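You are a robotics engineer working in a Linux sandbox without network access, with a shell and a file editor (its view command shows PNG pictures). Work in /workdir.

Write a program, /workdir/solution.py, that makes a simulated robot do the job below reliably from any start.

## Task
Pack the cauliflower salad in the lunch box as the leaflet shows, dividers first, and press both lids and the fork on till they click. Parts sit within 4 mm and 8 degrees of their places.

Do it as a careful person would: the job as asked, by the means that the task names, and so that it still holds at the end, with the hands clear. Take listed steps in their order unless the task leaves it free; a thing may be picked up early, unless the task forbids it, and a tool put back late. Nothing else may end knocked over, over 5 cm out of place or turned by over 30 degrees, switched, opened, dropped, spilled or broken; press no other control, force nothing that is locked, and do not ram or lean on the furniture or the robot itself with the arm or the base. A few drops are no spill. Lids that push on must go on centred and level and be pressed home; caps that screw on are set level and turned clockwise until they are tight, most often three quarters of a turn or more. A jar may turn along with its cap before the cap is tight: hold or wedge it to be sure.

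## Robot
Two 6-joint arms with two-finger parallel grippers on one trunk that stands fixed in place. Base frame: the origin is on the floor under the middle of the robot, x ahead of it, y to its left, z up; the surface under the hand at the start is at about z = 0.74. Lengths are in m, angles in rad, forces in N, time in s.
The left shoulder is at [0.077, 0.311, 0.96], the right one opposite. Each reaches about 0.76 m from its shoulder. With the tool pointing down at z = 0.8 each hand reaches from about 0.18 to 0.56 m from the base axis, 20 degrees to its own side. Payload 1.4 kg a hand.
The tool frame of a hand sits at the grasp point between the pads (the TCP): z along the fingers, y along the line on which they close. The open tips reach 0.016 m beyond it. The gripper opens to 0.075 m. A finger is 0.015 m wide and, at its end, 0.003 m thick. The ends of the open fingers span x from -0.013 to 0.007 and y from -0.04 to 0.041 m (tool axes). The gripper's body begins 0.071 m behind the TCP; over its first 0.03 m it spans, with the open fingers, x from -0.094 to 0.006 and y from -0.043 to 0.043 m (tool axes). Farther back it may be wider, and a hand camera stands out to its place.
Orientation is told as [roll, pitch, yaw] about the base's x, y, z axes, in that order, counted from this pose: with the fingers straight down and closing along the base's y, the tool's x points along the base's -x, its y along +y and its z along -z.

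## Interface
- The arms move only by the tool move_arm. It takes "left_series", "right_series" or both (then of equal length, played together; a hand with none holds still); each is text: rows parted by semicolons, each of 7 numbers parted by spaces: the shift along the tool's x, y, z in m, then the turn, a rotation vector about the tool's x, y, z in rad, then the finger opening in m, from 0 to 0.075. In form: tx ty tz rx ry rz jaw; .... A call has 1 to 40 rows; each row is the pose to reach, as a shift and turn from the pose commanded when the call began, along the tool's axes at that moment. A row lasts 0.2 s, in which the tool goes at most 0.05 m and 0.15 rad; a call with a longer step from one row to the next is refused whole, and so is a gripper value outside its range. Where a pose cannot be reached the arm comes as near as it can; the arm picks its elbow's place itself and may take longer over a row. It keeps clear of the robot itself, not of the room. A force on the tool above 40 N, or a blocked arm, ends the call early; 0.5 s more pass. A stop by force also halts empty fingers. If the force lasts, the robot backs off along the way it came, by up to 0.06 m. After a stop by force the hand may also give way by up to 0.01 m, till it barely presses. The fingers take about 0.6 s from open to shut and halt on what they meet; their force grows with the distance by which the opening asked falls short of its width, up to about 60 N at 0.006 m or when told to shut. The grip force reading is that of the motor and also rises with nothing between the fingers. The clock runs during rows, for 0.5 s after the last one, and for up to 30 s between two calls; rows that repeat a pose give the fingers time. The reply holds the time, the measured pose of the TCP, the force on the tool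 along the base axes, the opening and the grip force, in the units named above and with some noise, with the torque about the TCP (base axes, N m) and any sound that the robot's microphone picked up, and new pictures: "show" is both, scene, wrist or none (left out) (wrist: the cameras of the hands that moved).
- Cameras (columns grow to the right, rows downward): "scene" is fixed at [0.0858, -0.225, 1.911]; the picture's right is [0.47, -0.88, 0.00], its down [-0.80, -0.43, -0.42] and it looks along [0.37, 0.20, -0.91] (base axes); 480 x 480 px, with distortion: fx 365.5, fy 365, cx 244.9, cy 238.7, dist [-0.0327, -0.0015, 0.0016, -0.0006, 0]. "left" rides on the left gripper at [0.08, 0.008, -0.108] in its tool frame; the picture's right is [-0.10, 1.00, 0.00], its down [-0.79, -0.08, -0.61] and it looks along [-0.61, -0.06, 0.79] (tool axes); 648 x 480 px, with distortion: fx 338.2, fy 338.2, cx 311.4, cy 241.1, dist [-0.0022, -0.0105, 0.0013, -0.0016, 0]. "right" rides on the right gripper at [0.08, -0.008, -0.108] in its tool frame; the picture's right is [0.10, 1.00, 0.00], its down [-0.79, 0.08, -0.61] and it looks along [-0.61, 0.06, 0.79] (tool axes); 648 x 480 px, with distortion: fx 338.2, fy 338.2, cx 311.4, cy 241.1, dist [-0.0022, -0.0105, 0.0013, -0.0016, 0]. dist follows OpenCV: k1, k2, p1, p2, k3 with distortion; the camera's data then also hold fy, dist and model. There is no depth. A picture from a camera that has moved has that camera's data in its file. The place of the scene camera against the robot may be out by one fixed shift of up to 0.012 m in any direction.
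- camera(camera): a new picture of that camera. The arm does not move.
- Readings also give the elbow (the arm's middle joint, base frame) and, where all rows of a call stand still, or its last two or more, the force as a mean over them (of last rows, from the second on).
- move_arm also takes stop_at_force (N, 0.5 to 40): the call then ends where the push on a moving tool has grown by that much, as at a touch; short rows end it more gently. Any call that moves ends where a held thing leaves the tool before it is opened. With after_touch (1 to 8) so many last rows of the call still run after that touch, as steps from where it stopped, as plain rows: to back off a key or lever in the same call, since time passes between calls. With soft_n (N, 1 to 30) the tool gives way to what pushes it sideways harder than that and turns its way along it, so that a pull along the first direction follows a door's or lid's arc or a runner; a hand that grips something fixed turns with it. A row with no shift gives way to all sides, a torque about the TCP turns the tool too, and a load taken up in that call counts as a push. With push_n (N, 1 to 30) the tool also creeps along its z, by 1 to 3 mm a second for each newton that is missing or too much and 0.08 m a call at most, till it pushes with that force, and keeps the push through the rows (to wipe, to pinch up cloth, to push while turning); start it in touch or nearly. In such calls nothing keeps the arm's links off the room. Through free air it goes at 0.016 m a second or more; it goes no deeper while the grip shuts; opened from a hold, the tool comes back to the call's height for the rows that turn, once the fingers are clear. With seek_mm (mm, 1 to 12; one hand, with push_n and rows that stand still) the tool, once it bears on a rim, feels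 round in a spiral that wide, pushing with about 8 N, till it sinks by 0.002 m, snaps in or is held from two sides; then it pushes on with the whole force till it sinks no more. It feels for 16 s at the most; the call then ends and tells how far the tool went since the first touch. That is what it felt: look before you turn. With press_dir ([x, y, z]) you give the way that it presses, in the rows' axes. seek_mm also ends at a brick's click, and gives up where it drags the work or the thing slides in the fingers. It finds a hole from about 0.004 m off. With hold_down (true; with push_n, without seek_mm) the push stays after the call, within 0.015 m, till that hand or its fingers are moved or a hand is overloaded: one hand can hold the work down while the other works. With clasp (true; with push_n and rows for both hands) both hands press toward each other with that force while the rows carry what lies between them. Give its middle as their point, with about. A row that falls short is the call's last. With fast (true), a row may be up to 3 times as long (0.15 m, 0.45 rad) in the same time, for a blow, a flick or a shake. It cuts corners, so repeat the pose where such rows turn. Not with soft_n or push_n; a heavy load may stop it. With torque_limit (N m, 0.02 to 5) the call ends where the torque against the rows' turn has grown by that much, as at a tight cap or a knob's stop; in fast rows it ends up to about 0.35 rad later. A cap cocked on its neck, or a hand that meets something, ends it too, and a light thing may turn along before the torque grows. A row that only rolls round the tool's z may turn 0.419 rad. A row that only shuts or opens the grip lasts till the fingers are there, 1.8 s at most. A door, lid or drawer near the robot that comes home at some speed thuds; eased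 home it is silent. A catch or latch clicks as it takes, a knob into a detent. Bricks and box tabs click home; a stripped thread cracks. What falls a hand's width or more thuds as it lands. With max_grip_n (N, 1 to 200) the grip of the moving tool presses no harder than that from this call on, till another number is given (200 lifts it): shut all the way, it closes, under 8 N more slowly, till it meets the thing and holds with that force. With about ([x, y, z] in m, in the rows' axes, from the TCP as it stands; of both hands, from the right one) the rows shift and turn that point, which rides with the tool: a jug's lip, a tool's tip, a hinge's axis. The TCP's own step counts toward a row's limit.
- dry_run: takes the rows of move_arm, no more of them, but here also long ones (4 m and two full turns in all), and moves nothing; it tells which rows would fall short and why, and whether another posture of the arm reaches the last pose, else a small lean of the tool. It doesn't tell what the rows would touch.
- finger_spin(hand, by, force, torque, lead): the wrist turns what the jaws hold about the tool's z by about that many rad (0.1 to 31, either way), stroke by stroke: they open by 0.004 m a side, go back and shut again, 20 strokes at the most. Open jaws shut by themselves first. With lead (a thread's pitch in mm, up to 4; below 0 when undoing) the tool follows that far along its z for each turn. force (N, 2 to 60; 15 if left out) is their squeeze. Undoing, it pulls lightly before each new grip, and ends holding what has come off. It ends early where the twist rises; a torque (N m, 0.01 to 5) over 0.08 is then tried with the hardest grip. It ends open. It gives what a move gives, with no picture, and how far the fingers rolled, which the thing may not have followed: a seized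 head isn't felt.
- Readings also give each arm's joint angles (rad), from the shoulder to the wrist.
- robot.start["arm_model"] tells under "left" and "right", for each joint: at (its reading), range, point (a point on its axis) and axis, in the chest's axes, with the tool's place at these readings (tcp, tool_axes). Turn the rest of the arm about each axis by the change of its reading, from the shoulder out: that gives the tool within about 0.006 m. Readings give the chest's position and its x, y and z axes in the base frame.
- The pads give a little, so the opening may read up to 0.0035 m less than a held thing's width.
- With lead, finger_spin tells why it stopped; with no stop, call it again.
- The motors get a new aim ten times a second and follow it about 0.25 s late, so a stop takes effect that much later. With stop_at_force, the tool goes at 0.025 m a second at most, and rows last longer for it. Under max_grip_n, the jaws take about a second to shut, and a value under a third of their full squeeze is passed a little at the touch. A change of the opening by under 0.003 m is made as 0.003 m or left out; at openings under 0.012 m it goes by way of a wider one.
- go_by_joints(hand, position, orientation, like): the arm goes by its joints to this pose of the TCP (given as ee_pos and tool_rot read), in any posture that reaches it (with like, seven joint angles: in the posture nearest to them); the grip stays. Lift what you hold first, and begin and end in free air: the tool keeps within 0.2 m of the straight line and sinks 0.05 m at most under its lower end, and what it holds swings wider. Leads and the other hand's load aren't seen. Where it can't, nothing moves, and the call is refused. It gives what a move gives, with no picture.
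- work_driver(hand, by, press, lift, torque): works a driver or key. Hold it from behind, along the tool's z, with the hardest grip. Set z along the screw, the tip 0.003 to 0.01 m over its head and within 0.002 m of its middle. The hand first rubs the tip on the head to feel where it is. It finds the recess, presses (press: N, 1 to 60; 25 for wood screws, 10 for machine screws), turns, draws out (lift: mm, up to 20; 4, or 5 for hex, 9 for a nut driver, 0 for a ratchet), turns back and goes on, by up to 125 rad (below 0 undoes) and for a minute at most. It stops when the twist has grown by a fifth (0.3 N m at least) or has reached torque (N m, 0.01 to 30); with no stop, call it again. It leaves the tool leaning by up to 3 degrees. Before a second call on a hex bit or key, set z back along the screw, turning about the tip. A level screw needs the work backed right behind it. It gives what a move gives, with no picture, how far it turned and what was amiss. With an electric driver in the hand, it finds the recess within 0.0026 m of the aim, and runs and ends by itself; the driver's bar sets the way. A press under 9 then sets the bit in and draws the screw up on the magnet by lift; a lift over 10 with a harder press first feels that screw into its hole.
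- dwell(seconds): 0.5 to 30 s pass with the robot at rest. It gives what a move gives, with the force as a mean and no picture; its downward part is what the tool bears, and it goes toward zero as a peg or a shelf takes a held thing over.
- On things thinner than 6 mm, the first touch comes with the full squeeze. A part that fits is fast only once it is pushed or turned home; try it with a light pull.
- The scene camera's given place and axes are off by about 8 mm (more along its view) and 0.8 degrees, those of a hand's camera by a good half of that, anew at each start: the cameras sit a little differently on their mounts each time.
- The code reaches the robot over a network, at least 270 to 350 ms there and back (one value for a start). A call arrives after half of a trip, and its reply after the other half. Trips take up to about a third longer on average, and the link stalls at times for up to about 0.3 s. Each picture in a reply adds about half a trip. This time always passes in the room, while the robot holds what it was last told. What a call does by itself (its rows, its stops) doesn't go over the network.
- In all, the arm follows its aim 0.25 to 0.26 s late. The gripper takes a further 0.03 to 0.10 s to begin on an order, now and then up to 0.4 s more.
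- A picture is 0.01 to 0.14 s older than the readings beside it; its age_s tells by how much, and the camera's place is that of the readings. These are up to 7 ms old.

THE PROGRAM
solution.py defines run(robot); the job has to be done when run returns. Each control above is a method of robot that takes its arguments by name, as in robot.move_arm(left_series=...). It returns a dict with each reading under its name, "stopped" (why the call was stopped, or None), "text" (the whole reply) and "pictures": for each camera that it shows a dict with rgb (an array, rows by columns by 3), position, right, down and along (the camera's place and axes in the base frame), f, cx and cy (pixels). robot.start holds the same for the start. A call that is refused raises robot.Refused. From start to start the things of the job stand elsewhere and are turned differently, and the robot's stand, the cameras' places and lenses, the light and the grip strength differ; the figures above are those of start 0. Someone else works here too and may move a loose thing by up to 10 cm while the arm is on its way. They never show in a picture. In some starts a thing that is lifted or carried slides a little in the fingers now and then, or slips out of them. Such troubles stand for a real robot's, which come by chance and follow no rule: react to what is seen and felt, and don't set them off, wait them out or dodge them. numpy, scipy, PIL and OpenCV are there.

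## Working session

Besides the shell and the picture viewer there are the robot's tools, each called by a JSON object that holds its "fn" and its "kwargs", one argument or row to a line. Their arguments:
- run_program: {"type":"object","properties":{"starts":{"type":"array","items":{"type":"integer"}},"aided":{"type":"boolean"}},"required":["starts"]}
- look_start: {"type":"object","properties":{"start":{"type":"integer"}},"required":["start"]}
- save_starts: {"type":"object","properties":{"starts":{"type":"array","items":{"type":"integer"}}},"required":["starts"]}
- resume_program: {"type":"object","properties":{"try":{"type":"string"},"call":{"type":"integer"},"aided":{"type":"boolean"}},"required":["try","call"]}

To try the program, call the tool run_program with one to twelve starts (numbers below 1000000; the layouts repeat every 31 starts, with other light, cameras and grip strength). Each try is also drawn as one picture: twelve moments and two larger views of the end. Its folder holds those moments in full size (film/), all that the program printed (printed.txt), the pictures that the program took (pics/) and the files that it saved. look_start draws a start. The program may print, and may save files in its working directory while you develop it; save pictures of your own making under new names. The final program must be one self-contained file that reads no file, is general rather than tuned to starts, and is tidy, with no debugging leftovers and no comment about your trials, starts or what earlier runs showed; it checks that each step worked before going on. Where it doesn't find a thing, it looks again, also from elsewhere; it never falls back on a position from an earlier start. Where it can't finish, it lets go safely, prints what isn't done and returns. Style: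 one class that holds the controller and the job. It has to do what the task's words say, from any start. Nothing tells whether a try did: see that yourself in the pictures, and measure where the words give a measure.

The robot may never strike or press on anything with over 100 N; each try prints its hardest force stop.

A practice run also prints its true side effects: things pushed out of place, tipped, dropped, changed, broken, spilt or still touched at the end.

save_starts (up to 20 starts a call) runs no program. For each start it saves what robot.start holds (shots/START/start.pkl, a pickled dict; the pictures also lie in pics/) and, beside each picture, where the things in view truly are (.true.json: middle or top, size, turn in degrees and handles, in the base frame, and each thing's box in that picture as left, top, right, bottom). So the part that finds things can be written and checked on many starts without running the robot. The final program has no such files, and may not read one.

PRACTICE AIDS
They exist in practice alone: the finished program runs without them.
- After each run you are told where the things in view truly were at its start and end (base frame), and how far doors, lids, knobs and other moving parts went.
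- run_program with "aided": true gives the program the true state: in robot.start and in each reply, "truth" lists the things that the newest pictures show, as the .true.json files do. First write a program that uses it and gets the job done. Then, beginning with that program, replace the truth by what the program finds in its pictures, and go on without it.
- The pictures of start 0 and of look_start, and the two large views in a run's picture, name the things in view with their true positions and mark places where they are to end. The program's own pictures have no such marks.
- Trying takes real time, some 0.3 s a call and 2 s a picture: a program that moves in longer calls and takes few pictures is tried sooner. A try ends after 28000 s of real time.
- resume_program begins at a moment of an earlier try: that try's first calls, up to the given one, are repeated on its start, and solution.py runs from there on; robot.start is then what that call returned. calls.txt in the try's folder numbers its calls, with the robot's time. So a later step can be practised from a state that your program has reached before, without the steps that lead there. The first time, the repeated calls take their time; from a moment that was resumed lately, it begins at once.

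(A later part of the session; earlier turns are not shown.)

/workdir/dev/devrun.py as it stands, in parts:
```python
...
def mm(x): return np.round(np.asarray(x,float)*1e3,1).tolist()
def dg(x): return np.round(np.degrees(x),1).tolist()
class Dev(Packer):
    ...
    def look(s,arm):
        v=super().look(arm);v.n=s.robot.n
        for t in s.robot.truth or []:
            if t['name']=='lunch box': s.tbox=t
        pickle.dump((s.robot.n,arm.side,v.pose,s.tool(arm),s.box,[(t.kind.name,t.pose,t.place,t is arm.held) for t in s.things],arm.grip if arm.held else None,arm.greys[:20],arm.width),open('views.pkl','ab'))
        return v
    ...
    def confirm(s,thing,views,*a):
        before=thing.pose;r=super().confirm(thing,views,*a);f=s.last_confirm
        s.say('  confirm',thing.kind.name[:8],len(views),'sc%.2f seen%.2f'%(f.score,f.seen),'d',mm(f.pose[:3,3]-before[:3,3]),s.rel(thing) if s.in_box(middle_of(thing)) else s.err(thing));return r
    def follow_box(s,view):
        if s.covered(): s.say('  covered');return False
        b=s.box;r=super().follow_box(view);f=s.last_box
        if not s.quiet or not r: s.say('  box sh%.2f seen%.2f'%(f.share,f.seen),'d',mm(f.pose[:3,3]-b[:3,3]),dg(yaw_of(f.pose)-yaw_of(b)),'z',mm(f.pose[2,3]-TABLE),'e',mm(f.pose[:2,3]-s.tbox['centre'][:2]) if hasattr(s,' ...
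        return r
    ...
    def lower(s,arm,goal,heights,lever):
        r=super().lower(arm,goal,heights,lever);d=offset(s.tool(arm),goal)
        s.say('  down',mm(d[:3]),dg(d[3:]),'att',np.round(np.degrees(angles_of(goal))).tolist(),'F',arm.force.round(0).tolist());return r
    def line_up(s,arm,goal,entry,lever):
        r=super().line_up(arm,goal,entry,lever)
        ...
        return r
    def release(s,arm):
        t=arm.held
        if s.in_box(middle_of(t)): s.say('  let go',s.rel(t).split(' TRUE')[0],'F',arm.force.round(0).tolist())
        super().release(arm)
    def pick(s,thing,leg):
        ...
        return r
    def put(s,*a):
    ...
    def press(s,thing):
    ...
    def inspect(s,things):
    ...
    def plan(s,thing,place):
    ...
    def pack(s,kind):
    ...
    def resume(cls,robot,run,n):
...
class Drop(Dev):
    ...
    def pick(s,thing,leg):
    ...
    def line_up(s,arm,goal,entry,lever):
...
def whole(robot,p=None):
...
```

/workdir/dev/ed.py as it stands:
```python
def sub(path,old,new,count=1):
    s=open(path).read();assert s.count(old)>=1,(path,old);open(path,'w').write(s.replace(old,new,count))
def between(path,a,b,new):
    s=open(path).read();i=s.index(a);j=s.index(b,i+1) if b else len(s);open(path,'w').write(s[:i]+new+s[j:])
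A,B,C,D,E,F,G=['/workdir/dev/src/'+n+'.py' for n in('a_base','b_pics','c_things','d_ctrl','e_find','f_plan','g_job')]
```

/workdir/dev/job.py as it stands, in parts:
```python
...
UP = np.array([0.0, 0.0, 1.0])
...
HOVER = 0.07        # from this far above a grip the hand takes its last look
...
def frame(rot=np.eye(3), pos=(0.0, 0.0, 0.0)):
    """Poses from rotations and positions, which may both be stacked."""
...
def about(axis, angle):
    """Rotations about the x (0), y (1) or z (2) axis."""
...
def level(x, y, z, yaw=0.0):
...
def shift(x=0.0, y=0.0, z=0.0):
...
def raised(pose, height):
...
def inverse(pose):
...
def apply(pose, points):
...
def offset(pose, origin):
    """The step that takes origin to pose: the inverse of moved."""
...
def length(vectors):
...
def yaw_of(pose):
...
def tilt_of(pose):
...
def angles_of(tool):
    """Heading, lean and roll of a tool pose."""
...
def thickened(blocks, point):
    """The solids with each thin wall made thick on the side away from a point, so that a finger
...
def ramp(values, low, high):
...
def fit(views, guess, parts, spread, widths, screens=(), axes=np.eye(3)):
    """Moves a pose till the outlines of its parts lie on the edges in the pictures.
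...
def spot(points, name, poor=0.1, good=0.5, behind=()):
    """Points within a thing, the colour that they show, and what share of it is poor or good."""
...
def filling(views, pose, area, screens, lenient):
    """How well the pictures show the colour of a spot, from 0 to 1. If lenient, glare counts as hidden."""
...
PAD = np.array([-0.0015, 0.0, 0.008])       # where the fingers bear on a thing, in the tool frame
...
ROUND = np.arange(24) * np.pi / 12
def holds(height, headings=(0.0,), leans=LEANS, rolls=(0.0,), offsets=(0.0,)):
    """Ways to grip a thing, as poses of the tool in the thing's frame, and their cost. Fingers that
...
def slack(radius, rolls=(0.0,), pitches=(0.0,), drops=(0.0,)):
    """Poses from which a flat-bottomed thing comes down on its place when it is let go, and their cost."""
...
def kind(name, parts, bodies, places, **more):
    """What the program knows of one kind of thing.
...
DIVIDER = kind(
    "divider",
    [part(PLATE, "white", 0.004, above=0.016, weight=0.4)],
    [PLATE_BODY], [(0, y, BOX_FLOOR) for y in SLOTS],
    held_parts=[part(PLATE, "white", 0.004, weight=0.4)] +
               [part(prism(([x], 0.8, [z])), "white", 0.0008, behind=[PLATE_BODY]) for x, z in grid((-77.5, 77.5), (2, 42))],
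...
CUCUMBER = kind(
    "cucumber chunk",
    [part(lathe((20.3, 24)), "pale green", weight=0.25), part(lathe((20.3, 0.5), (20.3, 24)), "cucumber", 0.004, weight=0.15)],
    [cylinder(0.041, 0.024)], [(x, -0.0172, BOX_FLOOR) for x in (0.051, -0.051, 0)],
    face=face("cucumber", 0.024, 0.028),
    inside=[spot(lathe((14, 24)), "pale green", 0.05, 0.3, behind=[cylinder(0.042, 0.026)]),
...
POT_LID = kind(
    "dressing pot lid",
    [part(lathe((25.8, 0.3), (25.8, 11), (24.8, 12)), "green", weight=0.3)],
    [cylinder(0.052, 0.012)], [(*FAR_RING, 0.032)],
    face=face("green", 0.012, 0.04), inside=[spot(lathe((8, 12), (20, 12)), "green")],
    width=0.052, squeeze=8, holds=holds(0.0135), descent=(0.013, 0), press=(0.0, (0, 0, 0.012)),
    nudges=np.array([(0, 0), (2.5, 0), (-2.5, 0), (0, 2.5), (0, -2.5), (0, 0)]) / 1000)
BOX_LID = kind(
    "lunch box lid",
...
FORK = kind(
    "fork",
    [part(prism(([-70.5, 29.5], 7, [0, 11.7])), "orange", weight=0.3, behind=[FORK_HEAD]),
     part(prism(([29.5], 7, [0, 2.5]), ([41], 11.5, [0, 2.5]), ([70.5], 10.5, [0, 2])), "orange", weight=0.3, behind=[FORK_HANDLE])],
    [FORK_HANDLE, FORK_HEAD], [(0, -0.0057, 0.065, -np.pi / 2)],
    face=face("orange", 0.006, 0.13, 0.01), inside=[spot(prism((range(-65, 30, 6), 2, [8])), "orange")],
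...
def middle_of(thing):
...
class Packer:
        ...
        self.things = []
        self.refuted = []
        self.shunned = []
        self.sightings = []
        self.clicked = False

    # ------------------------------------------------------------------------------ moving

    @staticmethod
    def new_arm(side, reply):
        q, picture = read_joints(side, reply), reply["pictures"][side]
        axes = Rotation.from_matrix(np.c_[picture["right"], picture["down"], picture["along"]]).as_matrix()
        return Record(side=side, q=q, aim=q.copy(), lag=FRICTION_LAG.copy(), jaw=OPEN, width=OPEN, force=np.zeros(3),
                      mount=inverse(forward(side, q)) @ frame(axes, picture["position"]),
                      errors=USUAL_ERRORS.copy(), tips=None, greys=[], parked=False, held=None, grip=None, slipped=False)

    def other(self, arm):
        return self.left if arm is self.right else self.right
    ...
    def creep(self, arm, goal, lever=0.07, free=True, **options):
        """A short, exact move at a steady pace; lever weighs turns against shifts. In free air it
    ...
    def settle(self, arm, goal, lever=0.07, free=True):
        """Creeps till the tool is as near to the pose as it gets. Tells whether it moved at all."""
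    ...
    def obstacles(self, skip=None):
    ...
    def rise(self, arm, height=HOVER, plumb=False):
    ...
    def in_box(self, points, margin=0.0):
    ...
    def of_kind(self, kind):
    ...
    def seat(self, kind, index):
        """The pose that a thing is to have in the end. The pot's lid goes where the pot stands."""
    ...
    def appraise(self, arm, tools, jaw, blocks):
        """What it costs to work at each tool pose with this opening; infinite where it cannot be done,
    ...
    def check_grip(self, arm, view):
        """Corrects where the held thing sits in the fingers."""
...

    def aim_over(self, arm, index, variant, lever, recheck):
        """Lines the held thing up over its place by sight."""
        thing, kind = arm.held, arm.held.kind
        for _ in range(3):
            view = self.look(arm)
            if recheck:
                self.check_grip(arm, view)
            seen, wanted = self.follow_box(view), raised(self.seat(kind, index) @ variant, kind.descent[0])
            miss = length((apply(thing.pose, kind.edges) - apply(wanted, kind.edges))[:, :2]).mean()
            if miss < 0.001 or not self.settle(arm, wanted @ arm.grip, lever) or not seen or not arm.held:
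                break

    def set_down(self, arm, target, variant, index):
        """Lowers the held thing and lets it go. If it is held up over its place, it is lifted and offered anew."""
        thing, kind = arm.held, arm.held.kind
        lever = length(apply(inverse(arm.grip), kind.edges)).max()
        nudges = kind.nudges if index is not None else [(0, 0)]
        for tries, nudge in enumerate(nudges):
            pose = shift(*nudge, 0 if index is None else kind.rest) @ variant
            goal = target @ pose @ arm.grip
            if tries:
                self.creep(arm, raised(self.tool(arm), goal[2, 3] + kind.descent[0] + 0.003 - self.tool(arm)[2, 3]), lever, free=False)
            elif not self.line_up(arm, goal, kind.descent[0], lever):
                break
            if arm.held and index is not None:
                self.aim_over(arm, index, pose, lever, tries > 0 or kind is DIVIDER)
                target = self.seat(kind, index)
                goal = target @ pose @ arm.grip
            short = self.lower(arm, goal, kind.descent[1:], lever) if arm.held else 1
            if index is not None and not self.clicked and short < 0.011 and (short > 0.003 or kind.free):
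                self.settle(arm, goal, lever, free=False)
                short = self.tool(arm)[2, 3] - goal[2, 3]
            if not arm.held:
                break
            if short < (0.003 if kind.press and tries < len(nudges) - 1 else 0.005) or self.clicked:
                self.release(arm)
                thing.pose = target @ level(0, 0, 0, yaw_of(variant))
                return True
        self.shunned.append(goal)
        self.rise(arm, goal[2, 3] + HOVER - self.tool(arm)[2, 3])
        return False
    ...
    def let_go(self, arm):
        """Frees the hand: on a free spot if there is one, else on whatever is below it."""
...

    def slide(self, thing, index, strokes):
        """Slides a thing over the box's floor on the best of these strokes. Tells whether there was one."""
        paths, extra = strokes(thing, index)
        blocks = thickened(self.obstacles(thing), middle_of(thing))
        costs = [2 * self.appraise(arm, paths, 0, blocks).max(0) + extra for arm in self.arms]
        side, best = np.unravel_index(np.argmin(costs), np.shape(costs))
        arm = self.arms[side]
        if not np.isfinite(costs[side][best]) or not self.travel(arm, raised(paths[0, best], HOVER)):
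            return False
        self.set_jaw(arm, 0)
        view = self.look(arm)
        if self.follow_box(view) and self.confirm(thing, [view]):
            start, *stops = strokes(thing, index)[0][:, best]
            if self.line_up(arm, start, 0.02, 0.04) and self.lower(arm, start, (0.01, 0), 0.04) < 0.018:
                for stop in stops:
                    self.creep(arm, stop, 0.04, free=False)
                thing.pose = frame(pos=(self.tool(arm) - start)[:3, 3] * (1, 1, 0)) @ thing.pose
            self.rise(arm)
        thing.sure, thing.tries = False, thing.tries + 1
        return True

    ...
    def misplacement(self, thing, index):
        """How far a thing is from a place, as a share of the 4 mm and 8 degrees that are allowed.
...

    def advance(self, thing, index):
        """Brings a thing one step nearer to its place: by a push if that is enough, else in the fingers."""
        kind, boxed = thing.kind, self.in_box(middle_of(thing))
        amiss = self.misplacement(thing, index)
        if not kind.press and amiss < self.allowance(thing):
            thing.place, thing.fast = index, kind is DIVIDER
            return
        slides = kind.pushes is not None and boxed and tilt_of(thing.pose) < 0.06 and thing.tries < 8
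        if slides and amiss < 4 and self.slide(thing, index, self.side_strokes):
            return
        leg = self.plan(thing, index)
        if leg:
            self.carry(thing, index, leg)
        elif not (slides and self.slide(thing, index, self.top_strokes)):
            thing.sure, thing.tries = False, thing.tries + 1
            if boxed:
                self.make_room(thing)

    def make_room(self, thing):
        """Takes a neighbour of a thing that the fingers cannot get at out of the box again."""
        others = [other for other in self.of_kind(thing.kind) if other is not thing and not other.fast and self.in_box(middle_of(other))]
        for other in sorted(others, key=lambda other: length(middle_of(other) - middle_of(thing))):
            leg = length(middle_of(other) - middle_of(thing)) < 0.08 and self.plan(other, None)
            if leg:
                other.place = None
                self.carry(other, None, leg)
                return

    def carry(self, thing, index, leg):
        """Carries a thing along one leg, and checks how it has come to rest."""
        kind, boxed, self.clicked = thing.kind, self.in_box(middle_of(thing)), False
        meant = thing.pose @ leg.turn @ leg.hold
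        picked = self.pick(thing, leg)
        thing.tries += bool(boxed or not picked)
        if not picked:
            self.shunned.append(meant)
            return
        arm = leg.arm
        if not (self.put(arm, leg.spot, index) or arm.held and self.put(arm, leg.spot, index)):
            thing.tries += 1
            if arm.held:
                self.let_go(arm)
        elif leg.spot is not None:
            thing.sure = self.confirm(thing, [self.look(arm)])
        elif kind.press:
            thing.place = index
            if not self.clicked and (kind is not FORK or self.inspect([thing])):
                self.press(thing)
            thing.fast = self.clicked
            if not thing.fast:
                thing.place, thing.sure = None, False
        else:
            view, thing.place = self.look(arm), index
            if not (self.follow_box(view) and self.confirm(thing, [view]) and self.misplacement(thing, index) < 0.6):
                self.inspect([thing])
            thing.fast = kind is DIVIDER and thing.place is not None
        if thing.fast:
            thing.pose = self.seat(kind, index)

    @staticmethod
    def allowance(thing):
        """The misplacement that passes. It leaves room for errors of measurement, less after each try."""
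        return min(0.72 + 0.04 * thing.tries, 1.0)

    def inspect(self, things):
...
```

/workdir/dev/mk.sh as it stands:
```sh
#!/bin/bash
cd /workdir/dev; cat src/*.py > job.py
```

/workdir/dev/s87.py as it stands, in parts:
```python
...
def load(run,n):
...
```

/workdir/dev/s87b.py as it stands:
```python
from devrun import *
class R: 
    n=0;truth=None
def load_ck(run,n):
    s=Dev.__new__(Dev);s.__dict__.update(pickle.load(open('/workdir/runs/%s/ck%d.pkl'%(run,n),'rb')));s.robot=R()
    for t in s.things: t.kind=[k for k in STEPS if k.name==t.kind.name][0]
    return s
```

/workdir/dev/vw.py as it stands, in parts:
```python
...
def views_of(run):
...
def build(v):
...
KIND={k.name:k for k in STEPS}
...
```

```bash
cd /workdir/dev && cat > e_.py <<'EOF'
from ed import *
between(F,'    def check_grip','    def put','''    def check_grip(self, arm, view):
        """Corrects where the held thing sits in the fingers. If it has swung round between them, that counts as a slip."""
        thing, tool, best = arm.held, self.tool(arm), None
        for swing in (0, 0.2, -0.2, 0.4, -0.4) if thing.kind is POT_LID else (0,):
            guess = tool @ frame(about(1, swing), PAD) @ frame(pos=-PAD) @ inverse(arm.grip)
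            found = fit([view], guess, thing.kind.held_parts, [0.003, 0.0007, 0.003, 0.005, 0.03, 0.005], (20, 12, 6, 4), (), tool[:3, :3])
            found.score = found.share * float(ramp(found.seen, 0.1, 0.3)) - 0.15 * bool(swing)
            best = found if best is None or found.score > best.score else best
        self.last_grip = best
        if best.score > 0.3:
            arm.slipped |= length(offset(best.pose @ arm.grip, tool)[3:]) > 0.15
            arm.grip = inverse(best.pose) @ tool
        thing.pose = tool @ inverse(arm.grip)

''')
EOF
python e_.py && ./mk.sh && cat > s108.py <<'EOF'
"""check_grip on logged views: old acceptance against outline only"""
from vw import *
R=pickle.load(open('/tmp/held.pkl','rb'))
rows={}
for r in R:
    k=KIND[r.kind];view=build(r);P=[P for n,P,pl,h in r.things if h][0];tool=r.tool;grip=inverse(P)@tool
    out=[]
    for swing in (0,.2,-.2,.4,-.4) if k is POT_LID else (0,):
        guess=tool@frame(about(1,swing),PAD)@frame(pos=-PAD)@inverse(grip)
        f=fit([view],guess,k.held_parts,[0.003,0.0007,0.003,0.005,0.03,0.005],(20,12,6,4),(),tool[:3,:3]);f.sc=f.share*float(ramp(f.seen,.1,.3));out.append(f)
    f=out[0];fill=filling([view],f.pose,k.inside[0],(),True)
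    mid=lambda P:apply(P,UP[None]*k.height/2)[0]
    e0,e1=length(mid(P)-r.true),length(mid(f.pose)-r.true)
    rows.setdefault(k.name,[]).append((f.sc,fill,e0,e1))
    if k is POT_LID: print(r.run,r.n,'tilt',r.tilt,'fill%.2f'%fill,[round(float(f.sc),2) for f in out],[int(np.degrees(tilt_of(f.pose))) for f in out])
    elif (f.sc*fill>.25)!=(f.sc>.3): print('   differ',r.run,r.n,k.name,'sc%.2f fill%.2f'%(f.sc,fill),mm(e0),mm(e1))
for k,v in rows.items():
    v=np.array(v);print(k,len(v),'score pct',np.percentile(v[:,0],[0,5,50]).round(2),'err',mm(np.median(v[:,2:],0)))
EOF
OMP_NUM_THREADS=1 python s108.py
```

```text
033_start39 565 tilt 1 fill1.00 [0.95, 0.59, 0.93, 0.22, 0.79] [0, 9, 11, 21, 23]
033_start39 569 tilt 0 fill1.00 [0.7, 0.82, 0.62, 0.41, 0.44] [0, 11, 10, 22, 22]
   differ 033_start41 409 floret sc0.27 fill1.00 0.7 0.6
033_start41 1061 tilt 0 fill1.00 [0.94, 0.48, 0.89, 0.27, 0.08] [0, 10, 10, 23, 22]
033_start41 1066 tilt 1 fill1.00 [0.83, 0.55, 0.74, 0.13, 0.63] [1, 9, 11, 21, 23]
033_start41 1069 tilt 1 fill1.00 [0.84, 0.47, 0.76, 0.1, 0.53] [0, 9, 11, 22, 23]
033_start42 535 tilt 1 fill1.00 [0.97, 0.4, 0.87, 0.13, 0.67] [0, 9, 11, 22, 23]
033_start42 540 tilt 1 fill1.00 [0.87, 0.4, 0.79, 0.12, 0.67] [0, 9, 11, 22, 23]
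033_start42 545 tilt 1 fill1.00 [0.9, 0.42, 0.77, 0.12, 0.66] [0, 10, 9, 23, 22]
033_start42 596 tilt 12 fill1.00 [0.57, 0.33, 0.86, 0.18, 0.59] [1, 11, 10, 22, 22]
033_start42 602 tilt 11 fill1.00 [0.55, 0.39, 0.47, 0.21, 0.5] [0, 9, 10, 22, 23]
034_start33 708 tilt 0 fill0.39 [0.67, 0.19, 0.42, 0.1, 0.15] [0, 10, 10, 23, 22]
034_start33 716 tilt 1 fill0.37 [0.62, 0.22, 0.45, 0.15, 0.33] [1, 9, 12, 22, 23]
034_start33 721 tilt 1 fill0.31 [0.63, 0.19, 0.35, 0.15, 0.35] [1, 9, 11, 22, 23]
034_start33 726 tilt 1 fill0.31 [0.62, 0.18, 0.36, 0.11, 0.22] [1, 9, 11, 22, 23]
034_start40 627 tilt 0 fill0.00 [0.66, 0.16, 0.4, 0.12, 0.25] [0, 10, 11, 22, 22]
034_start40 632 tilt 0 fill0.00 [0.56, 0.21, 0.35, 0.12, 0.2] [0, 11, 10, 22, 22]
   differ 034_start41 541 dressing pot sc0.29 fill1.00 2.3 1.3
034_start41 591 tilt 0 fill1.00 [0.95, 0.52, 0.83, 0.23, 0.79] [0, 9, 10, 22, 22]
034_start41 599 tilt 1 fill1.00 [0.82, 0.52, 0.74, 0.14, 0.6] [0, 9, 11, 22, 23]
034_start41 603 tilt 1 fill1.00 [0.8, 0.47, 0.68, 0.14, 0.51] [0, 9, 11, 21, 23]
035_start42 706 tilt 1 fill1.00 [0.95, 0.37, 0.83, 0.14, 0.72] [0, 10, 9, 23, 22]
035_start42 712 tilt 2 fill1.00 [0.83, 0.38, 0.69, 0.13, 0.62] [1, 8, 12, 21, 24]
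   differ 035_start64 682 dressing pot sc0.38 fill0.30 2.4 1.2
035_start64 710 tilt 0 fill0.00 [0.64, 0.09, 0.42, 0.13, 0.19] [0, 11, 11, 22, 22]
035_start64 717 tilt 1 fill0.00 [0.58, 0.14, 0.41, 0.11, 0.24] [0, 10, 11, 22, 22]
035_start64 722 tilt 0 fill0.00 [0.56, 0.13, 0.33, 0.18, 0.19] [0, 11, 10, 23, 22]
035_start64 730 tilt 26 fill1.00 [0.4, 0.36, 0.16, 0.65, 0.25] [0, 10, 12, 22, 23]
035_start64 735 tilt 26 fill1.00 [0.33, 0.3, 0.14, 0.76, 0.13] [1, 11, 10, 23, 22]
   differ 035_start67 526 dressing pot sc0.31 fill0.81 2.8 2.0
035_start67 571 tilt 1 fill1.00 [0.89, 0.51, 0.71, 0.21, 0.62] [0, 10, 10, 22, 22]
035_start67 579 tilt 1 fill1.00 [0.8, 0.32, 0.62, 0.07, 0.57] [0, 10, 10, 23, 22]
   differ 035_start69 664 dressing pot sc0.36 fill0.45 5.0 5.4
   differ 035_start69 667 dressing pot sc0.45 fill0.33 3.9 3.8
035_start69 717 tilt 1 fill0.00 [0.71, 0.1, 0.4, 0.11, 0.19] [1, 10, 11, 22, 23]
035_start69 723 tilt 1 fill0.00 [0.39, 0.13, 0.34, 0.13, 0.2] [0, 11, 11, 22, 22]
cucumber chunk 99 score pct [0.45 0.51 0.66] err [1.6, 1.3]
divider 75 score pct [0.73 0.86 0.91] err [1.5, 1.4]
floret 231 score pct [0.27 0.44 0.67] err [1.7, 1.7]
corn cup 24 score pct [0.47 0.48 0.73] err [1.5, 1.3]
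dressing pot 25 score pct [0.23 0.28 0.43] err [2.1, 1.5]
dressing pot lid 30 score pct [0.33 0.39 0.71] err [1.6, 1.4]
lunch box lid 23 score pct [0.5  0.56 0.93] err [2.1, 1.9]
```

```bash
cd /workdir/dev && cat > e_.py <<'EOF'
from ed import *
sub(F,'if best.score > 0.3:','if best.score > 0.25:')
between(F,'    def aim_over','    def release','''    def aim_over(self, arm, index, variant, lever, recheck):
        """Lines the held thing up over its place by sight."""
        thing, kind = arm.held, arm.held.kind
        for _ in range(3):
            view = self.look(arm)
            if recheck:
                self.check_grip(arm, view)
            seen, wanted = self.follow_box(view), raised(self.seat(kind, index) @ variant, kind.descent[0])
            miss = length((apply(thing.pose, kind.edges) - apply(wanted, kind.edges))[:, :2]).mean()
            if miss < 0.001 or not self.settle(arm, wanted @ arm.grip, lever) or not seen or arm.slipped:
                break

    def set_down(self, arm, target, variant, index):
        """Lowers the held thing and lets it go. If it is held up over its place, it is lifted and offered anew."""
        thing, kind = arm.held, arm.held.kind
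        lever = length(apply(inverse(arm.grip), kind.edges)).max()
        nudges = kind.nudges if index is not None else [(0, 0)]
        for tries, nudge in enumerate(nudges):
            pose = shift(*nudge, 0 if index is None else kind.rest) @ variant
            goal = target @ pose @ arm.grip
            if tries:
                self.creep(arm, raised(self.tool(arm), goal[2, 3] + kind.descent[0] + 0.003 - self.tool(arm)[2, 3]), lever, free=False)
            elif not self.line_up(arm, goal, kind.descent[0], lever):
                break
            if not arm.slipped and index is not None:
                self.aim_over(arm, index, pose, lever, tries > 0 or kind is DIVIDER)
                target = self.seat(kind, index)
                goal = target @ pose @ arm.grip
            short = 1 if arm.slipped else self.lower(arm, goal, kind.descent[1:], lever)
            if index is not None and not self.clicked and short < 0.011 and (short > 0.003 or kind.free):
                self.settle(arm, goal, lever, free=False)
                short = self.tool(arm)[2, 3] - goal[2, 3]
            home = short < (0.003 if kind.press and tries < len(nudges) - 1 else 0.005)
            if home and kind is POT_LID and index is not None and not arm.slipped and not self.clicked:
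                self.check_grip(arm, self.look(arm))
                home = length((self.tool(arm) - goal)[:2, 3]) < 0.005
            if arm.slipped:
                break
            if home or self.clicked:
                self.release(arm)
                thing.pose = target @ level(0, 0, 0, yaw_of(variant))
                return True
        self.shunned.append(goal)
        self.rise(arm, max(target[2, 3] + HOVER - thing.pose[2, 3], 0.03) if arm.held else HOVER)
        return False

''')
sub(F,'''    def slide(self, thing, index, strokes):
        """Slides a thing over the box's floor on the best''','''    def centring_strokes(self, thing, index):
        """Paths on which a fingertip on top of a lid draws it over its pot, and their cost."""
        way = 1.2 * (self.seat(thing.kind, index) - thing.pose)[:3, 3] * (1, 1, 0)
        return frame(pos=thing.pose[:3, 3] + np.array([[0 * way], [way / 2], [way]])) @ thing.kind.pushes, 0

    def slide(self, thing, index, strokes):
        """Slides a thing in the box on the best''')
sub(C,'''press=(0.0, (0, 0, 0.012)),
''','''press=(0.0, (0, 0, 0.012)),
    table_slack=slack(0.026, pitches=(0, 0.2, -0.2, 0.4, -0.4)), pushes=holds(0.015, headings=ROUND).poses,
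''')
between(G,'    def advance','    def make_room','''    def advance(self, thing, index):
        """Brings a thing one step nearer to its place: by a push if that is enough, else in the fingers."""
        kind, boxed, self.clicked = thing.kind, self.in_box(middle_of(thing)), False
        amiss = self.misplacement(thing, index)
        if not kind.press and amiss < self.allowance(thing):
            thing.place, thing.fast = index, kind is DIVIDER
            return
        slides = kind is CUCUMBER and boxed and tilt_of(thing.pose) < 0.06 and thing.tries < 8
        if slides and amiss < 4 and self.slide(thing, index, self.side_strokes):
            return
        if kind is POT_LID and 1 < amiss < 4.5 and thing.tries % 4 < 3 and self.slide(thing, index, self.centring_strokes):
            thing.pose = self.seat(kind, index)
            self.fasten(thing, index)
            return
        leg = self.plan(thing, index)
        if leg:
            self.carry(thing, index, leg)
        elif kind.press and amiss < 1.2:
            self.fasten(thing, index)
        elif not (slides and self.slide(thing, index, self.top_strokes)):
            thing.sure, thing.tries = False, thing.tries + 1
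            if boxed:
                self.make_room(thing)

''')
between(G,'    def carry','    @staticmethod\n    def allowance','''    def carry(self, thing, index, leg):
        """Carries a thing along one leg, and checks how it has come to rest."""
        kind, boxed = thing.kind, self.in_box(middle_of(thing))
        meant = thing.pose @ leg.turn @ leg.hold
        picked = self.pick(thing, leg)
        thing.tries += bool(boxed or not picked)
        if not picked:
            self.shunned.append(meant)
            return
        arm = leg.arm
        if not (self.put(arm, leg.spot, index) or arm.held and self.put(arm, leg.spot, index)):
            thing.tries += 1
            if arm.held:
                self.let_go(arm)
        elif leg.spot is not None:
            thing.sure = self.confirm(thing, [self.look(arm)])
        elif kind.press:
            self.fasten(thing, index)
        else:
            view, thing.place = self.look(arm), index
            if not (self.follow_box(view) and self.confirm(thing, [view]) and self.misplacement(thing, index) < 0.6):
                self.inspect([thing])
            if kind is DIVIDER and thing.place is not None:
                thing.fast, thing.pose = True, self.seat(kind, index)

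    def fasten(self, thing, index):
        """Presses home a thing that lies on its place, unless it has clicked already."""
        thing.place = index
        if not self.clicked and (thing.kind is not FORK or self.inspect([thing])):
            self.press(thing)
        if self.clicked:
            thing.fast, thing.sure, thing.pose = True, True, self.seat(thing.kind, index)
        else:
            thing.place, thing.sure = None, False

''')
EOF
python e_.py && ./mk.sh && python -c "import job" && cat > ../solution.py <<'EOF'
import sys; sys.path.insert(0,'/workdir/dev')
from devrun import *
def run(robot): whole(robot,Dev.resume(robot,'035_start64',753))
EOF
ls ../runs/035_start64/ck75*; cat > s109.py <<'EOF'
from vw import *
from s87b import *
s=load_ck('035_start64',753)
t=s.of_kind(POT_LID)[0];print(s.misplacement(t,0),t.tries)
paths,extra=s.centring_strokes(t,0);blocks=thickened(s.obstacles(t),middle_of(t))
for a in s.arms:
    c=2*s.appraise(a,paths,0,blocks).max(0);i=c.argmin();print(a.side,c[i],dg(angles_of(paths[0,i])))
s=load_ck('035_start69',805)
t=s.of_kind(FORK)[0];l=s.plan(t,0);print(l.arm.side,l.cost,l.spot,dg(angles_of(t.pose@l.turn@l.hold)))
EOF
OMP_NUM_THREADS=1 python s109.py
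```

```text
../runs/035_start64/ck753.pkl
../runs/035_start64/ck759.pkl
2.723229903897524 0
left inf [0.0, -22.3, 0.0]
right 5.378701191602227 [150.0, -14.9, 0.0]
left 0.9511498523681725 None [-124.1, -7.5, -0.0]
```

{"fn": "resume_program", "kwargs": {
  "try": "035_start64",
  "call": 753,
  "aided": true
}}

```text
start 64: the program ran to its end; ended at 2242 s after 218 calls; force stops 0; side effects: none; picture: runs/036_start64/film.png
truly, at the start (base frame, m): lunch box middle [0.503, 0.022, 0.765], turned -90.0 degrees; divider middle [0.366, -0.209, 0.767], turned -99.0 degrees; divider middle [0.41, -0.216, 0.767], turned -99.0 degrees; raw floret middle [0.598, 0.518, 0.757], turned -85.0 degrees; raw floret middle [0.665, 0.514, 0.757], turned -67.0 degrees; raw floret middle [0.366, 0.405, 0.757], turned 89.0 degrees; raw floret middle [0.414, 0.418, 0.756], turned -88.0 degrees; raw floret middle [0.527, 0.529, 0.757], turned 65.0 degrees; raw floret middle [0.348, 0.321, 0.757], turned -36.0 degrees; cucumber chunk middle [0.51, 0.376, 0.76], turned -107.0 degrees; cucumber chunk middle [0.623, 0.422, 0.76], turned 90.0 degrees; cucumber chunk middle [0.66, 0.312, 0.76], turned -109.0 degrees; sweet corn cup middle [0.384, 0.246, 0.759], turned -85.0 degrees; dressing pot middle [0.365, 0.131, 0.758], turned -88.0 degrees; dressing pot lid middle [0.386, 0.52, 0.746], turned -176.0 degrees; lunch box lid middle [0.574, -0.437, 0.754], turned -103.0 degrees
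truly, at the end (base frame, m): lunch box middle [0.504, 0.024, 0.765], turned -90.0 degrees; divider middle [0.504, -0.022, 0.766], turned 180.0 degrees; divider middle [0.504, 0.034, 0.766], turned 180.0 degrees; raw floret middle [0.454, 0.064, 0.761], turned 126.0 degrees; raw floret middle [0.504, 0.062, 0.761], turned -153.0 degrees; raw floret middle [0.454, 0.115, 0.761], turned -102.0 degrees; raw floret middle [0.556, 0.065, 0.761], turned 155.0 degrees; raw floret middle [0.504, 0.113, 0.761], turned -86.0 degrees; raw floret middle [0.557, 0.111, 0.761], turned -126.0 degrees; cucumber chunk middle [0.453, 0.006, 0.756], turned 73.0 degrees; cucumber chunk middle [0.503, 0.004, 0.756], turned -1.0 degrees; cucumber chunk middle [0.554, 0.005, 0.756], turned 145.0 degrees; sweet corn cup middle [0.465, -0.057, 0.763], turned -175.0 degrees; dressing pot middle [0.543, -0.056, 0.762], turned -1.0 degrees; dressing pot lid middle [0.552, -0.062, 0.782], turned 50.0 degrees; lunch box lid middle [0.574, -0.437, 0.754], turned -103.0 degrees
 -5.7, 3.3] t23 TRUE[9.8, -5.7, 4.0] t24
880   down [4.4, 2.1, 7.2] [1.3, -1.4, 0.1] att [150.0, -22.0, 0.0] F [-7.0, -6.0, 2.0]
883   slid to est[9.7, -7.6, 3.3] t23
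883 PRESS dressing pot lid
887   confirm dressing 1 sc0.36 seen0.88 d [5.4, -0.2, 0.6] est[6.7, -0.4, 0.6] t0 TRUE[8.9, -4.6, 4.0] t23
887   pressed None False
887 STUDY dressing pot lid [ 0.55  -0.058]
893   studied [0.09, 0.9] est[8.9, -5.6, 3.9] t22 TRUE[8.8, -4.7, 4.0] t23
893 SLIDE centring_strokes est[8.9, -5.6, 3.9] t22 TRUE[8.8, -4.7, 4.0] t23
896   confirm dressing 1 sc0.91 seen0.80 d [0.1, 0.0, -0.5] est[9.0, -5.6, 3.4] t23 TRUE[8.9, -4.6, 4.0] t23
903   down [3.8, -2.4, 3.7] [0.1, -1.5, -0.1] att [150.0, -22.0, 0.0] F [3.0, 2.0, 4.0]
906   slid to est[8.4, -7.0, 3.4] t23
906 PRESS dressing pot lid
910   confirm dressing 1 sc0.39 seen0.88 d [5.3, -0.1, 0.7] est[6.5, -0.3, 0.7] t0 TRUE[8.9, -4.6, 4.0] t23
910   pressed None False
910 STUDY dressing pot lid [ 0.55  -0.058]
916   studied [0.11, 0.88] est[8.7, -5.5, 4.0] t22 TRUE[8.9, -4.6, 4.0] t23
916 NO PLAN dressing pot lid [ 0.549 -0.062  0.776] 22.7
916 STUDY dressing pot lid [ 0.549 -0.062]
922   studied [0.1, 0.88] est[8.8, -5.5, 3.8] t22 TRUE[8.8, -4.7, 4.0] t23
922 SLIDE centring_strokes est[8.8, -5.5, 3.8] t22 TRUE[8.8, -4.7, 4.0] t23
925   confirm dressing 1 sc0.93 seen0.83 d [-0.1, 0.0, -0.2] est[8.7, -5.5, 3.7] t23 TRUE[8.8, -4.7, 4.0] t23
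931   down [4.6, 0.8, 5.8] [-0.3, -2.0, -0.1] att [150.0, -22.0, 0.0] F [1.0, 1.0, 3.0]
934   slid to est[8.4, -5.5, 3.7] t23
934 PRESS dressing pot lid
938   confirm dressing 1 sc0.37 seen0.87 d [5.3, -0.2, 0.5] est[6.6, -0.5, 0.5] t0 TRUE[9.9, -5.6, 4.0] t23
938   pressed None False
938 STUDY dressing pot lid [ 0.55  -0.058]
944   studied [0.13, 0.88] est[8.4, -5.4, 4.0] t22 TRUE[9.9, -5.6, 4.0] t23
944 SLIDE centring_strokes est[8.4, -5.4, 4.0] t22 TRUE[9.9, -5.6, 4.0] t23
947   confirm dressing 1 sc0.96 seen0.80 d [0.0, 0.0, -0.4] est[8.4, -5.4, 3.6] t22 TRUE[9.8, -5.7, 4.0] t23
957   down [6.8, 2.1, 4.2] [1.3, -2.0, 0.2] att [150.0, -22.0, 0.0] F [4.0, 2.0, 3.0]
960   slid to est[10.3, -5.2, 3.6] t22
960 PRESS dressing pot lid
964   confirm dressing 1 sc0.36 seen0.87 d [5.7, -0.3, 0.6] est[7.0, -0.5, 0.6] t0 TRUE[9.9, -4.6, 4.0] t23
964   pressed None False
964 STUDY dressing pot lid [ 0.551 -0.057]
970   studied [0.15, 0.9] est[9.0, -4.7, 4.2] t22 TRUE[9.9, -4.6, 4.0] t23
Stopped: a dressing pot lid is not in its place
Not done: dressing pot lid, lunch box lid, fork
971 END 425 13
```

```bash
cd /workdir/dev && head -24 ../runs/036_start64/printed.txt | cut -c1-150; OMP_NUM_THREADS=1 python lagdata.py 036_start64 right 1 20 | tail -18; OMP_NUM_THREADS=1 python - <<'EOF'
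from vw import *
V=views_of('036_start64');print([v.n for v in V][:12])
EOF
OMP_NUM_THREADS=1 python s49.py 036_start64 756 757 758 767 768 769 770 771 772 773 774 775 776 777
```

```text
753 DONE divider
753 INSPECT 6
760   confirm floret 3 sc0.94 seen1.00 d [-0.1, -0.4, 0.0] est[-0.9, -1.2, -0.1] t0 TRUE[-0.1, -1.3, 0.3] t0
760   confirm floret 3 sc0.92 seen0.94 d [0.0, -0.5, -0.1] est[0.5, -2.6, -0.2] t0 TRUE[0.8, -2.2, 0.3] t0
760   confirm floret 3 sc0.91 seen1.00 d [-0.0, -0.4, 0.1] est[-0.6, -0.4, -0.0] t0 TRUE[-0.2, -0.3, 0.3] t0
760   confirm floret 3 sc0.88 seen0.92 d [-0.1, -0.3, -0.1] est[0.5, 1.1, -0.3] t0 TRUE[0.9, 0.7, 0.3] t0
760   confirm floret 3 sc0.89 seen0.92 d [0.0, -0.3, 0.1] est[-0.5, 2.1, -0.0] t0 TRUE[-0.1, 1.8, 0.3] t0
760   confirm floret 3 sc0.87 seen0.93 d [-0.1, -0.2, 0.0] est[1.0, 0.9, -0.1] t0 TRUE[0.8, 1.7, 0.3] t0
760 DONE floret
760 INSPECT 3
766   confirm cucumber 3 sc0.84 seen0.83 d [-0.9, -0.3, 0.4] est[-1.4, -1.8, -0.0] t0 TRUE[-0.9, -1.6, -0.0] t0
766   confirm cucumber 3 sc0.80 seen0.89 d [-0.8, -0.2, 0.5] est[-1.1, -2.6, 0.2] t1 TRUE[-0.9, -2.8, -0.0] t0
766   confirm cucumber 3 sc0.88 seen0.83 d [-0.7, -0.2, 0.6] est[-0.2, -0.8, 0.4] t1 TRUE[0.1, -1.1, -0.0] t0
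766 DONE cucumber chunk
766 DONE corn cup
766 DONE dressing pot
766 SLIDE centring_strokes est[7.0, -7.5, 3.4] t21 TRUE[6.8, -7.7, 4.0] t23
771   confirm dressing 1 sc0.85 seen0.80 d [-0.3, -0.1, -0.9] est[6.8, -7.6, 2.5] t22 TRUE[6.7, -7.7, 4.0] t23
777   down [6.7, 2.0, 8.3] [0.0, -2.8, -0.1] att [150.0, -22.0, 0.0] F [2.0, 1.0, 4.0]
780   slid to est[9.2, -9.2, 2.6] t22
780 PRESS dressing pot lid
784   confirm dressing 1 sc0.39 seen0.78 d [5.9, -1.8, 0.2] est[7.2, -2.1, 0.2] t0 TRUE[6.9, -6.6, 4.0] t23
784   pressed None False
784 STUDY dressing pot lid [ 0.551 -0.059]
ck753.pkl [[-10, -32, -18, -23, -20, -16], [9, 31, 12, 28, 19, 13]]
ck760.pkl [[-10, -32, -18, -23, -20, -16], [9, 31, 12, 28, 19, 13]]
ck766.pkl [[-10, -32, -18, -23, -20, -16], [9, 31, 12, 28, 19, 13]]
ck790.pkl [[-10, -32, -18, -24, -20, -16], [9, 34, 9, 28, 19, 14]]
ck814.pkl [[-10, -32, -16, -31, -21, -16], [9, 30, 19, 25, 19, 14]]
ck840.pkl [[-10, -32, -22, -21, -20, -15], [9, 28, 13, 24, 18, 14]]
ck846.pkl [[-10, -32, -22, -21, -20, -15], [9, 28, 13, 24, 18, 14]]
ck870.pkl [[-10, -32, -22, -26, -20, -15], [9, 28, 14, 24, 19, 14]]
ck893.pkl [[-10, -32, -22, -26, -20, -15], [9, 28, 20, 24, 19, 15]]
ck916.pkl [[-10, -32, -22, -28, -20, -15], [9, 28, 23, 24, 19, 14]]
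ck922.pkl [[-10, -32, -22, -28, -20, -15], [9, 28, 23, 24, 19, 14]]
ck944.pkl [[-10, -32, -22, -25, -20, -15], [9, 30, 17, 24, 19, 14]]
  15 q  0.94 -0.59  1.18 | dq  1160   851  -763    54  -346 -1784 | lag   10   69   -7   -6  -21   -3 | F [-0. -1.  2.]
  16 q  0.96 -0.58  1.07 | dq    20    14     9  -109   -13  -186 | lag    9   65    9   -8  -19   -2 | F [-1. -1.  2.]
  17 q  0.96 -0.58  1.07 | dq     0    -0     1    -1    -1    -1 | lag    9   65    8   -7  -19   -1 | F [-1. -1.  2.]
  19 q  0.96 -0.52  1.01 | dq     0    -1    55   -61     0     4 | lag    9   64   -6    8  -17   34 | F [2. 1. 2.]
  20 q  0.98 -0.47  0.92 | dq     0    23    58   -84    -4     1 | lag    8   75   -9   12  -21   28 | F [1. 1. 2.]
[756, 758, 760, 762, 764, 766, 771, 784, 786, 788, 790, 793]
```

View /workdir/dev/a.png

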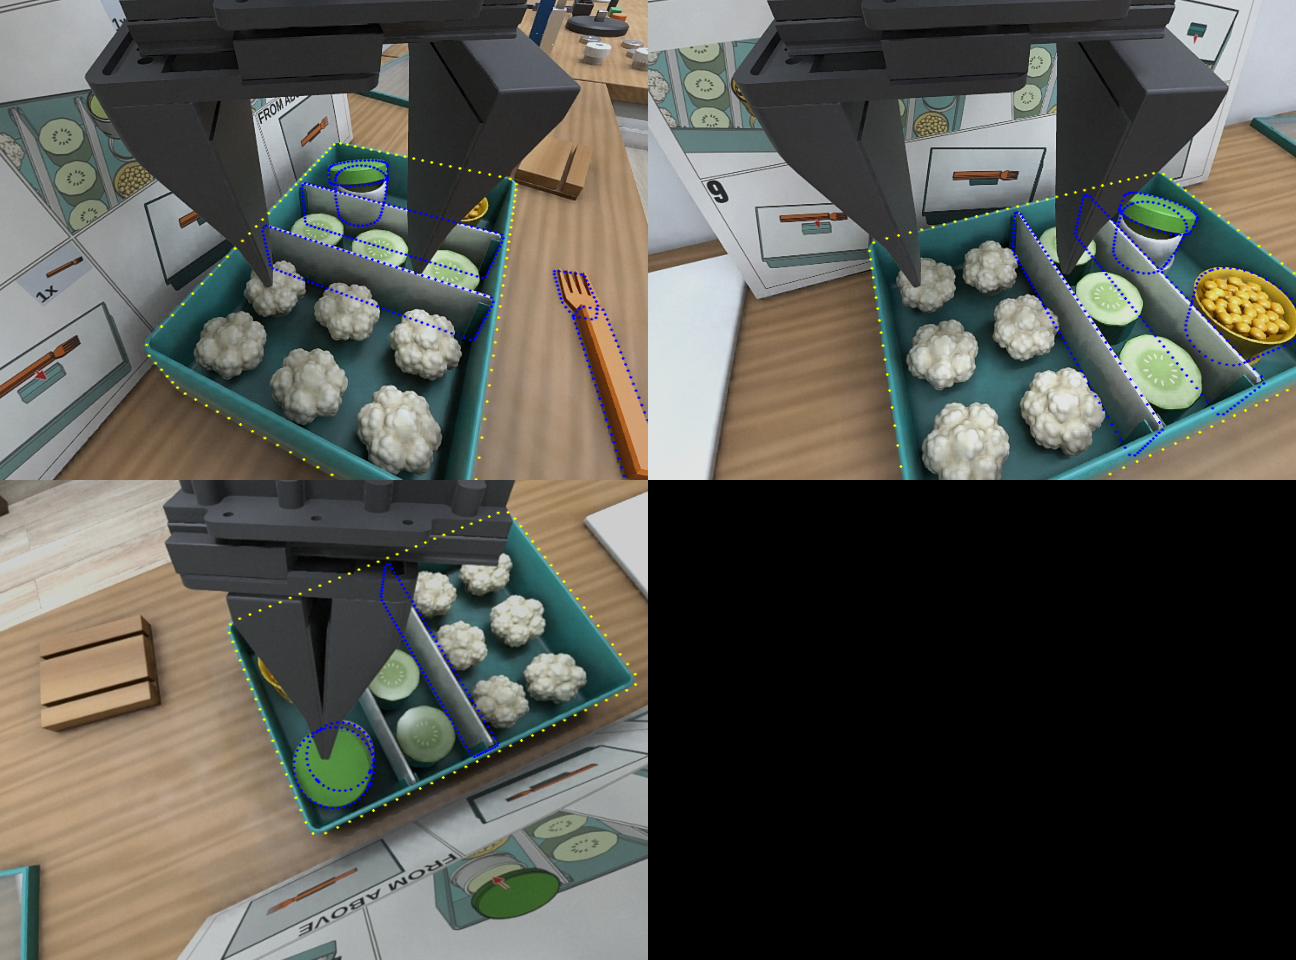

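```bash
cd /workdir/dev && cat > e_.py <<'EOF'
from ed import *
between(F,'    def centring_strokes','    def slide','')
sub(F,'Slides a thing in the box on the best',"Slides a thing over the box's floor on the best")
sub(C,', pushes=holds(0.015, headings=ROUND).poses,',',')
sub(C,'holds=holds(0.0135), descent=(0.013, 0), press','holds=holds(0.0135, leans=np.arange(-0.78, 1.35, 0.13)), descent=(0.013, 0), press')
between(G,'        if kind is POT_LID and 1 < amiss','        leg = self.plan(thing, index)','')
sub(G,'slides = kind is CUCUMBER and boxed','slides = kind.pushes is not None and boxed')
EOF
python e_.py && ./mk.sh && cat > s109.py <<'EOF'
from vw import *
from s87b import *
s=load_ck('035_start64',753)
t=s.of_kind(POT_LID)[0];P0=t.pose.copy();seat=s.seat(POT_LID,0)
def show(t):
    l=s.plan(t,0)
    if l: print('  ',l.arm.side,'%.1f'%l.cost,None if l.spot is None else l.spot[:2,3].round(2),dg(angles_of(t.pose@l.turn@l.hold)),'rel',dg(angles_of(l.hold)))
show(t)
for a in range(30,360,45):
    T=level(*seat[:3,3],np.radians(a))@shift(*-seat[:3,3]);t.pose=T@P0;print(a,mm(t.pose[:2,3]-seat[:2,3]));show(t)
EOF
OMP_NUM_THREADS=1 python s109.py
```

```text
   left 9.6 [0.35 0.16] [-57.7, 37.8, -3.1] rel [0.0, 59.6, 0.0]
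30 [6.6, -2.5]
   left 9.0 [0.35 0.16] [-37.3, 38.7, -10.1] rel [0.0, 59.6, 0.0]
75 [6.4, 2.9]
   right 8.0 [0.35 0.16] [27.5, 30.5, 3.6] rel [0.0, 52.1, 0.0]
120 [2.5, 6.6]
   right 5.3 None [61.5, 23.0, -2.6] rel [0.0, 44.7, 0.0]
165 [-2.9, 6.4]
   right 2.2 None [79.7, 11.6, -13.1] rel [0.0, 29.8, 0.0]
210 [-6.6, 2.5]
   right 0.6 None [111.8, 15.1, -17.6] rel [0.0, 29.8, 0.0]
255 [-6.4, -2.9]
   right 2.6 None [-83.1, 18.3, 22.9] rel [0.0, 22.3, 0.0]
300 [-2.5, -6.6]
   right 3.4 None [-80.0, 12.0, 13.7] rel [0.0, 29.8, 0.0]
345 [2.9, -6.4]
   left 7.7 [0.35 0.16] [-63.1, 37.9, 4.0] rel [0.0, 59.6, 0.0]
```

```bash
cd /workdir/dev && sed -i 's/np.arange(-0.78, 1.35, 0.13)/np.arange(-0.39, 1.35, 0.13)/' src/c_things.py && ./mk.sh && cat > ../solution.py <<'EOF'
import sys; sys.path.insert(0,'/workdir/dev')
from devrun import *
def run(robot):
    p=Dev.resume(robot,'035_start64',753)
    p.pack(POT_LID);whole(robot,p)
EOF
```

```text
(no output)
```

{"fn": "resume_program", "kwargs": {
  "try": "035_start64",
  "call": 753,
  "aided": true
}}

```text
start 64: the program ran to its end; ended at 2170 s after 207 calls; force stops 0; side effects: none; picture: runs/037_start64/film.png
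truly, at the start (base frame, m): lunch box middle [0.503, 0.022, 0.765], turned -90.0 degrees; divider middle [0.366, -0.209, 0.767], turned -99.0 degrees; divider middle [0.41, -0.216, 0.767], turned -99.0 degrees; raw floret middle [0.598, 0.518, 0.757], turned -85.0 degrees; raw floret middle [0.665, 0.514, 0.757], turned -67.0 degrees; raw floret middle [0.366, 0.405, 0.757], turned 89.0 degrees; raw floret middle [0.414, 0.418, 0.756], turned -88.0 degrees; raw floret middle [0.527, 0.529, 0.757], turned 65.0 degrees; raw floret middle [0.348, 0.321, 0.757], turned -36.0 degrees; cucumber chunk middle [0.51, 0.376, 0.76], turned -107.0 degrees; cucumber chunk middle [0.623, 0.422, 0.76], turned 90.0 degrees; cucumber chunk middle [0.66, 0.312, 0.76], turned -109.0 degrees; sweet corn cup middle [0.384, 0.246, 0.759], turned -85.0 degrees; dressing pot middle [0.365, 0.131, 0.758], turned -88.0 degrees; dressing pot lid middle [0.386, 0.52, 0.746], turned -176.0 degrees; lunch box lid middle [0.574, -0.437, 0.754], turned -103.0 degrees
truly, at the end (base frame, m): lunch box middle [0.506, 0.023, 0.765], turned -90.0 degrees; divider middle [0.506, -0.023, 0.766], turned 180.0 degrees; divider middle [0.505, 0.033, 0.766], turned -180.0 degrees; raw floret middle [0.456, 0.063, 0.761], turned 126.0 degrees; raw floret middle [0.505, 0.061, 0.761], turned -153.0 degrees; raw floret middle [0.456, 0.113, 0.761], turned -102.0 degrees; raw floret middle [0.557, 0.064, 0.761], turned 155.0 degrees; raw floret middle [0.505, 0.112, 0.761], turned -86.0 degrees; raw floret middle [0.558, 0.11, 0.761], turned -125.0 degrees; cucumber chunk middle [0.454, 0.005, 0.756], turned 73.0 degrees; cucumber chunk middle [0.505, 0.003, 0.756], turned -1.0 degrees; cucumber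 chunk middle [0.556, 0.004, 0.756], turned 145.0 degrees; sweet corn cup middle [0.467, -0.058, 0.763], turned -175.0 degrees; dressing pot middle [0.546, -0.059, 0.762], turned -3.0 degrees; dressing pot lid middle [0.546, -0.059, 0.778], turned 106.0 degrees; lunch box lid middle [0.506, 0.023, 0.797], turned -90.0 degrees
et 3 sc0.90 seen0.99 d [0.1, 0.1, -0.0] est[0.6, -2.6, -0.1] t0 TRUE[0.8, -1.1, 0.3] t0
847   confirm floret 3 sc0.91 seen1.00 d [-0.1, -0.0, 0.1] est[-0.6, -0.5, 0.1] t0 TRUE[-0.2, 0.7, 0.3] t0
847   confirm floret 3 sc0.89 seen0.87 d [0.1, -0.1, 0.0] est[0.7, 1.0, -0.2] t0 TRUE[0.9, 0.6, 0.3] t0
847   confirm floret 3 sc0.90 seen1.00 d [0.0, -0.2, 0.1] est[-0.4, 1.9, 0.1] t0 TRUE[0.9, 1.9, 0.3] t0
847   confirm floret 3 sc0.90 seen0.77 d [-0.2, -0.1, 0.0] est[0.9, 0.8, 0.0] t0 TRUE[0.8, 1.6, 0.3] t0
847 DONE floret
847 INSPECT 3
853   confirm cucumber 3 sc0.89 seen0.87 d [0.0, -0.1, -0.1] est[-1.4, -1.6, -0.0] t0 TRUE[-0.9, -1.6, -0.0] t0
853   confirm cucumber 3 sc0.80 seen0.90 d [-0.0, -0.1, -0.1] est[-1.1, -2.5, 0.2] t1 TRUE[-0.9, -2.8, -0.0] t0
853   confirm cucumber 3 sc0.87 seen0.81 d [-0.0, -0.2, -0.1] est[-0.2, -0.7, 0.5] t1 TRUE[0.1, -1.0, -0.0] t0
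853 DONE cucumber chunk
853 PICK lunch box lid [ 0.575 -0.437] right cost0.5 direct
856   confirm lunch bo 1 sc0.97 seen0.74 d [-0.5, -0.5, 0.7] e[0.1, -0.3, -0.8] t0/0
867   down [0.4, 0.3, -0.7] [-0.7, -0.2, -0.2] att [-14.0, 30.0, -0.0] F [-0.0, -0.0, 2.0]
872   grip sc0.83 seen0.53 w 59.7 d [0.5, 0.3, -0.0] [-0.2, 0.1, 0.1] e[1.4, 1.4, -2.0] t1/2
884   down [0.2, -0.5, 0.5] [0.1, -0.2, -0.0] att [-0.0, 30.0, -0.0] F [1.0, 1.0, 2.0]
884   let go est[0.2, -0.5, 1.5] t0 F [1.0, 1.0, 2.0]
886 PRESS lunch box lid
890   covered
890   confirm lunch bo 1 sc0.95 seen0.72 d [1.2, -0.4, 1.1] est[1.2, -0.4, 1.1] t0 TRUE[0.0, 0.0, 2.5] t0
897   down [-0.9, 0.1, 3.2] [0.5, -0.7, -0.2] att [-0.0, 26.0, 0.0] F [-9.0, 6.0, 0.0]
   ! 904 move_arm ['heard: snap']
906   pressed 22 True
906 DONE lunch box lid
906 PICK fork [0.352 0.012] left cost1.1 direct
908   confirm fork 1 sc0.91 seen0.95 d [-0.5, -0.2, -0.2] 
918   down [-1.0, 0.5, -0.9] [1.2, 0.6, -0.4] att [-78.0, 0.0, -0.0] F [-2.0, 2.0, 2.0]
922   grip sc0.66 seen0.39 w 13.2 d [-1.0, 0.5, 0.8] [0.0, 0.3, -0.1] 
936   down [1.0, -0.2, 1.1] [-0.3, 0.2, -0.1] att [-90.0, -1.0, 12.0] F [-2.0, 1.0, 2.0]
936   let go est[-0.5, -0.3, 3.8] t11 F [-2.0, 1.0, 2.0]
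938 INSPECT 1
944   confirm fork 3 sc0.75 seen0.79 d [0.4, -0.0, 0.8] est[0.2, 0.1, 0.8] t1
944 PRESS fork
947   confirm fork 1 sc0.75 seen0.73 d [-0.1, -0.1, 0.2] est[0.1, -0.1, 1.0] t1
955   down [0.4, 0.0, 2.1] [-1.0, 0.0, 0.2] att [-15.0, 26.0, 0.0] F [4.0, -3.0, 7.0]
   ! 957 move_arm ['heard: snap']
959   pressed 7 True
959 DONE fork
The lunch box is packed and shut, with the fork on it.
960 END 269 12
```

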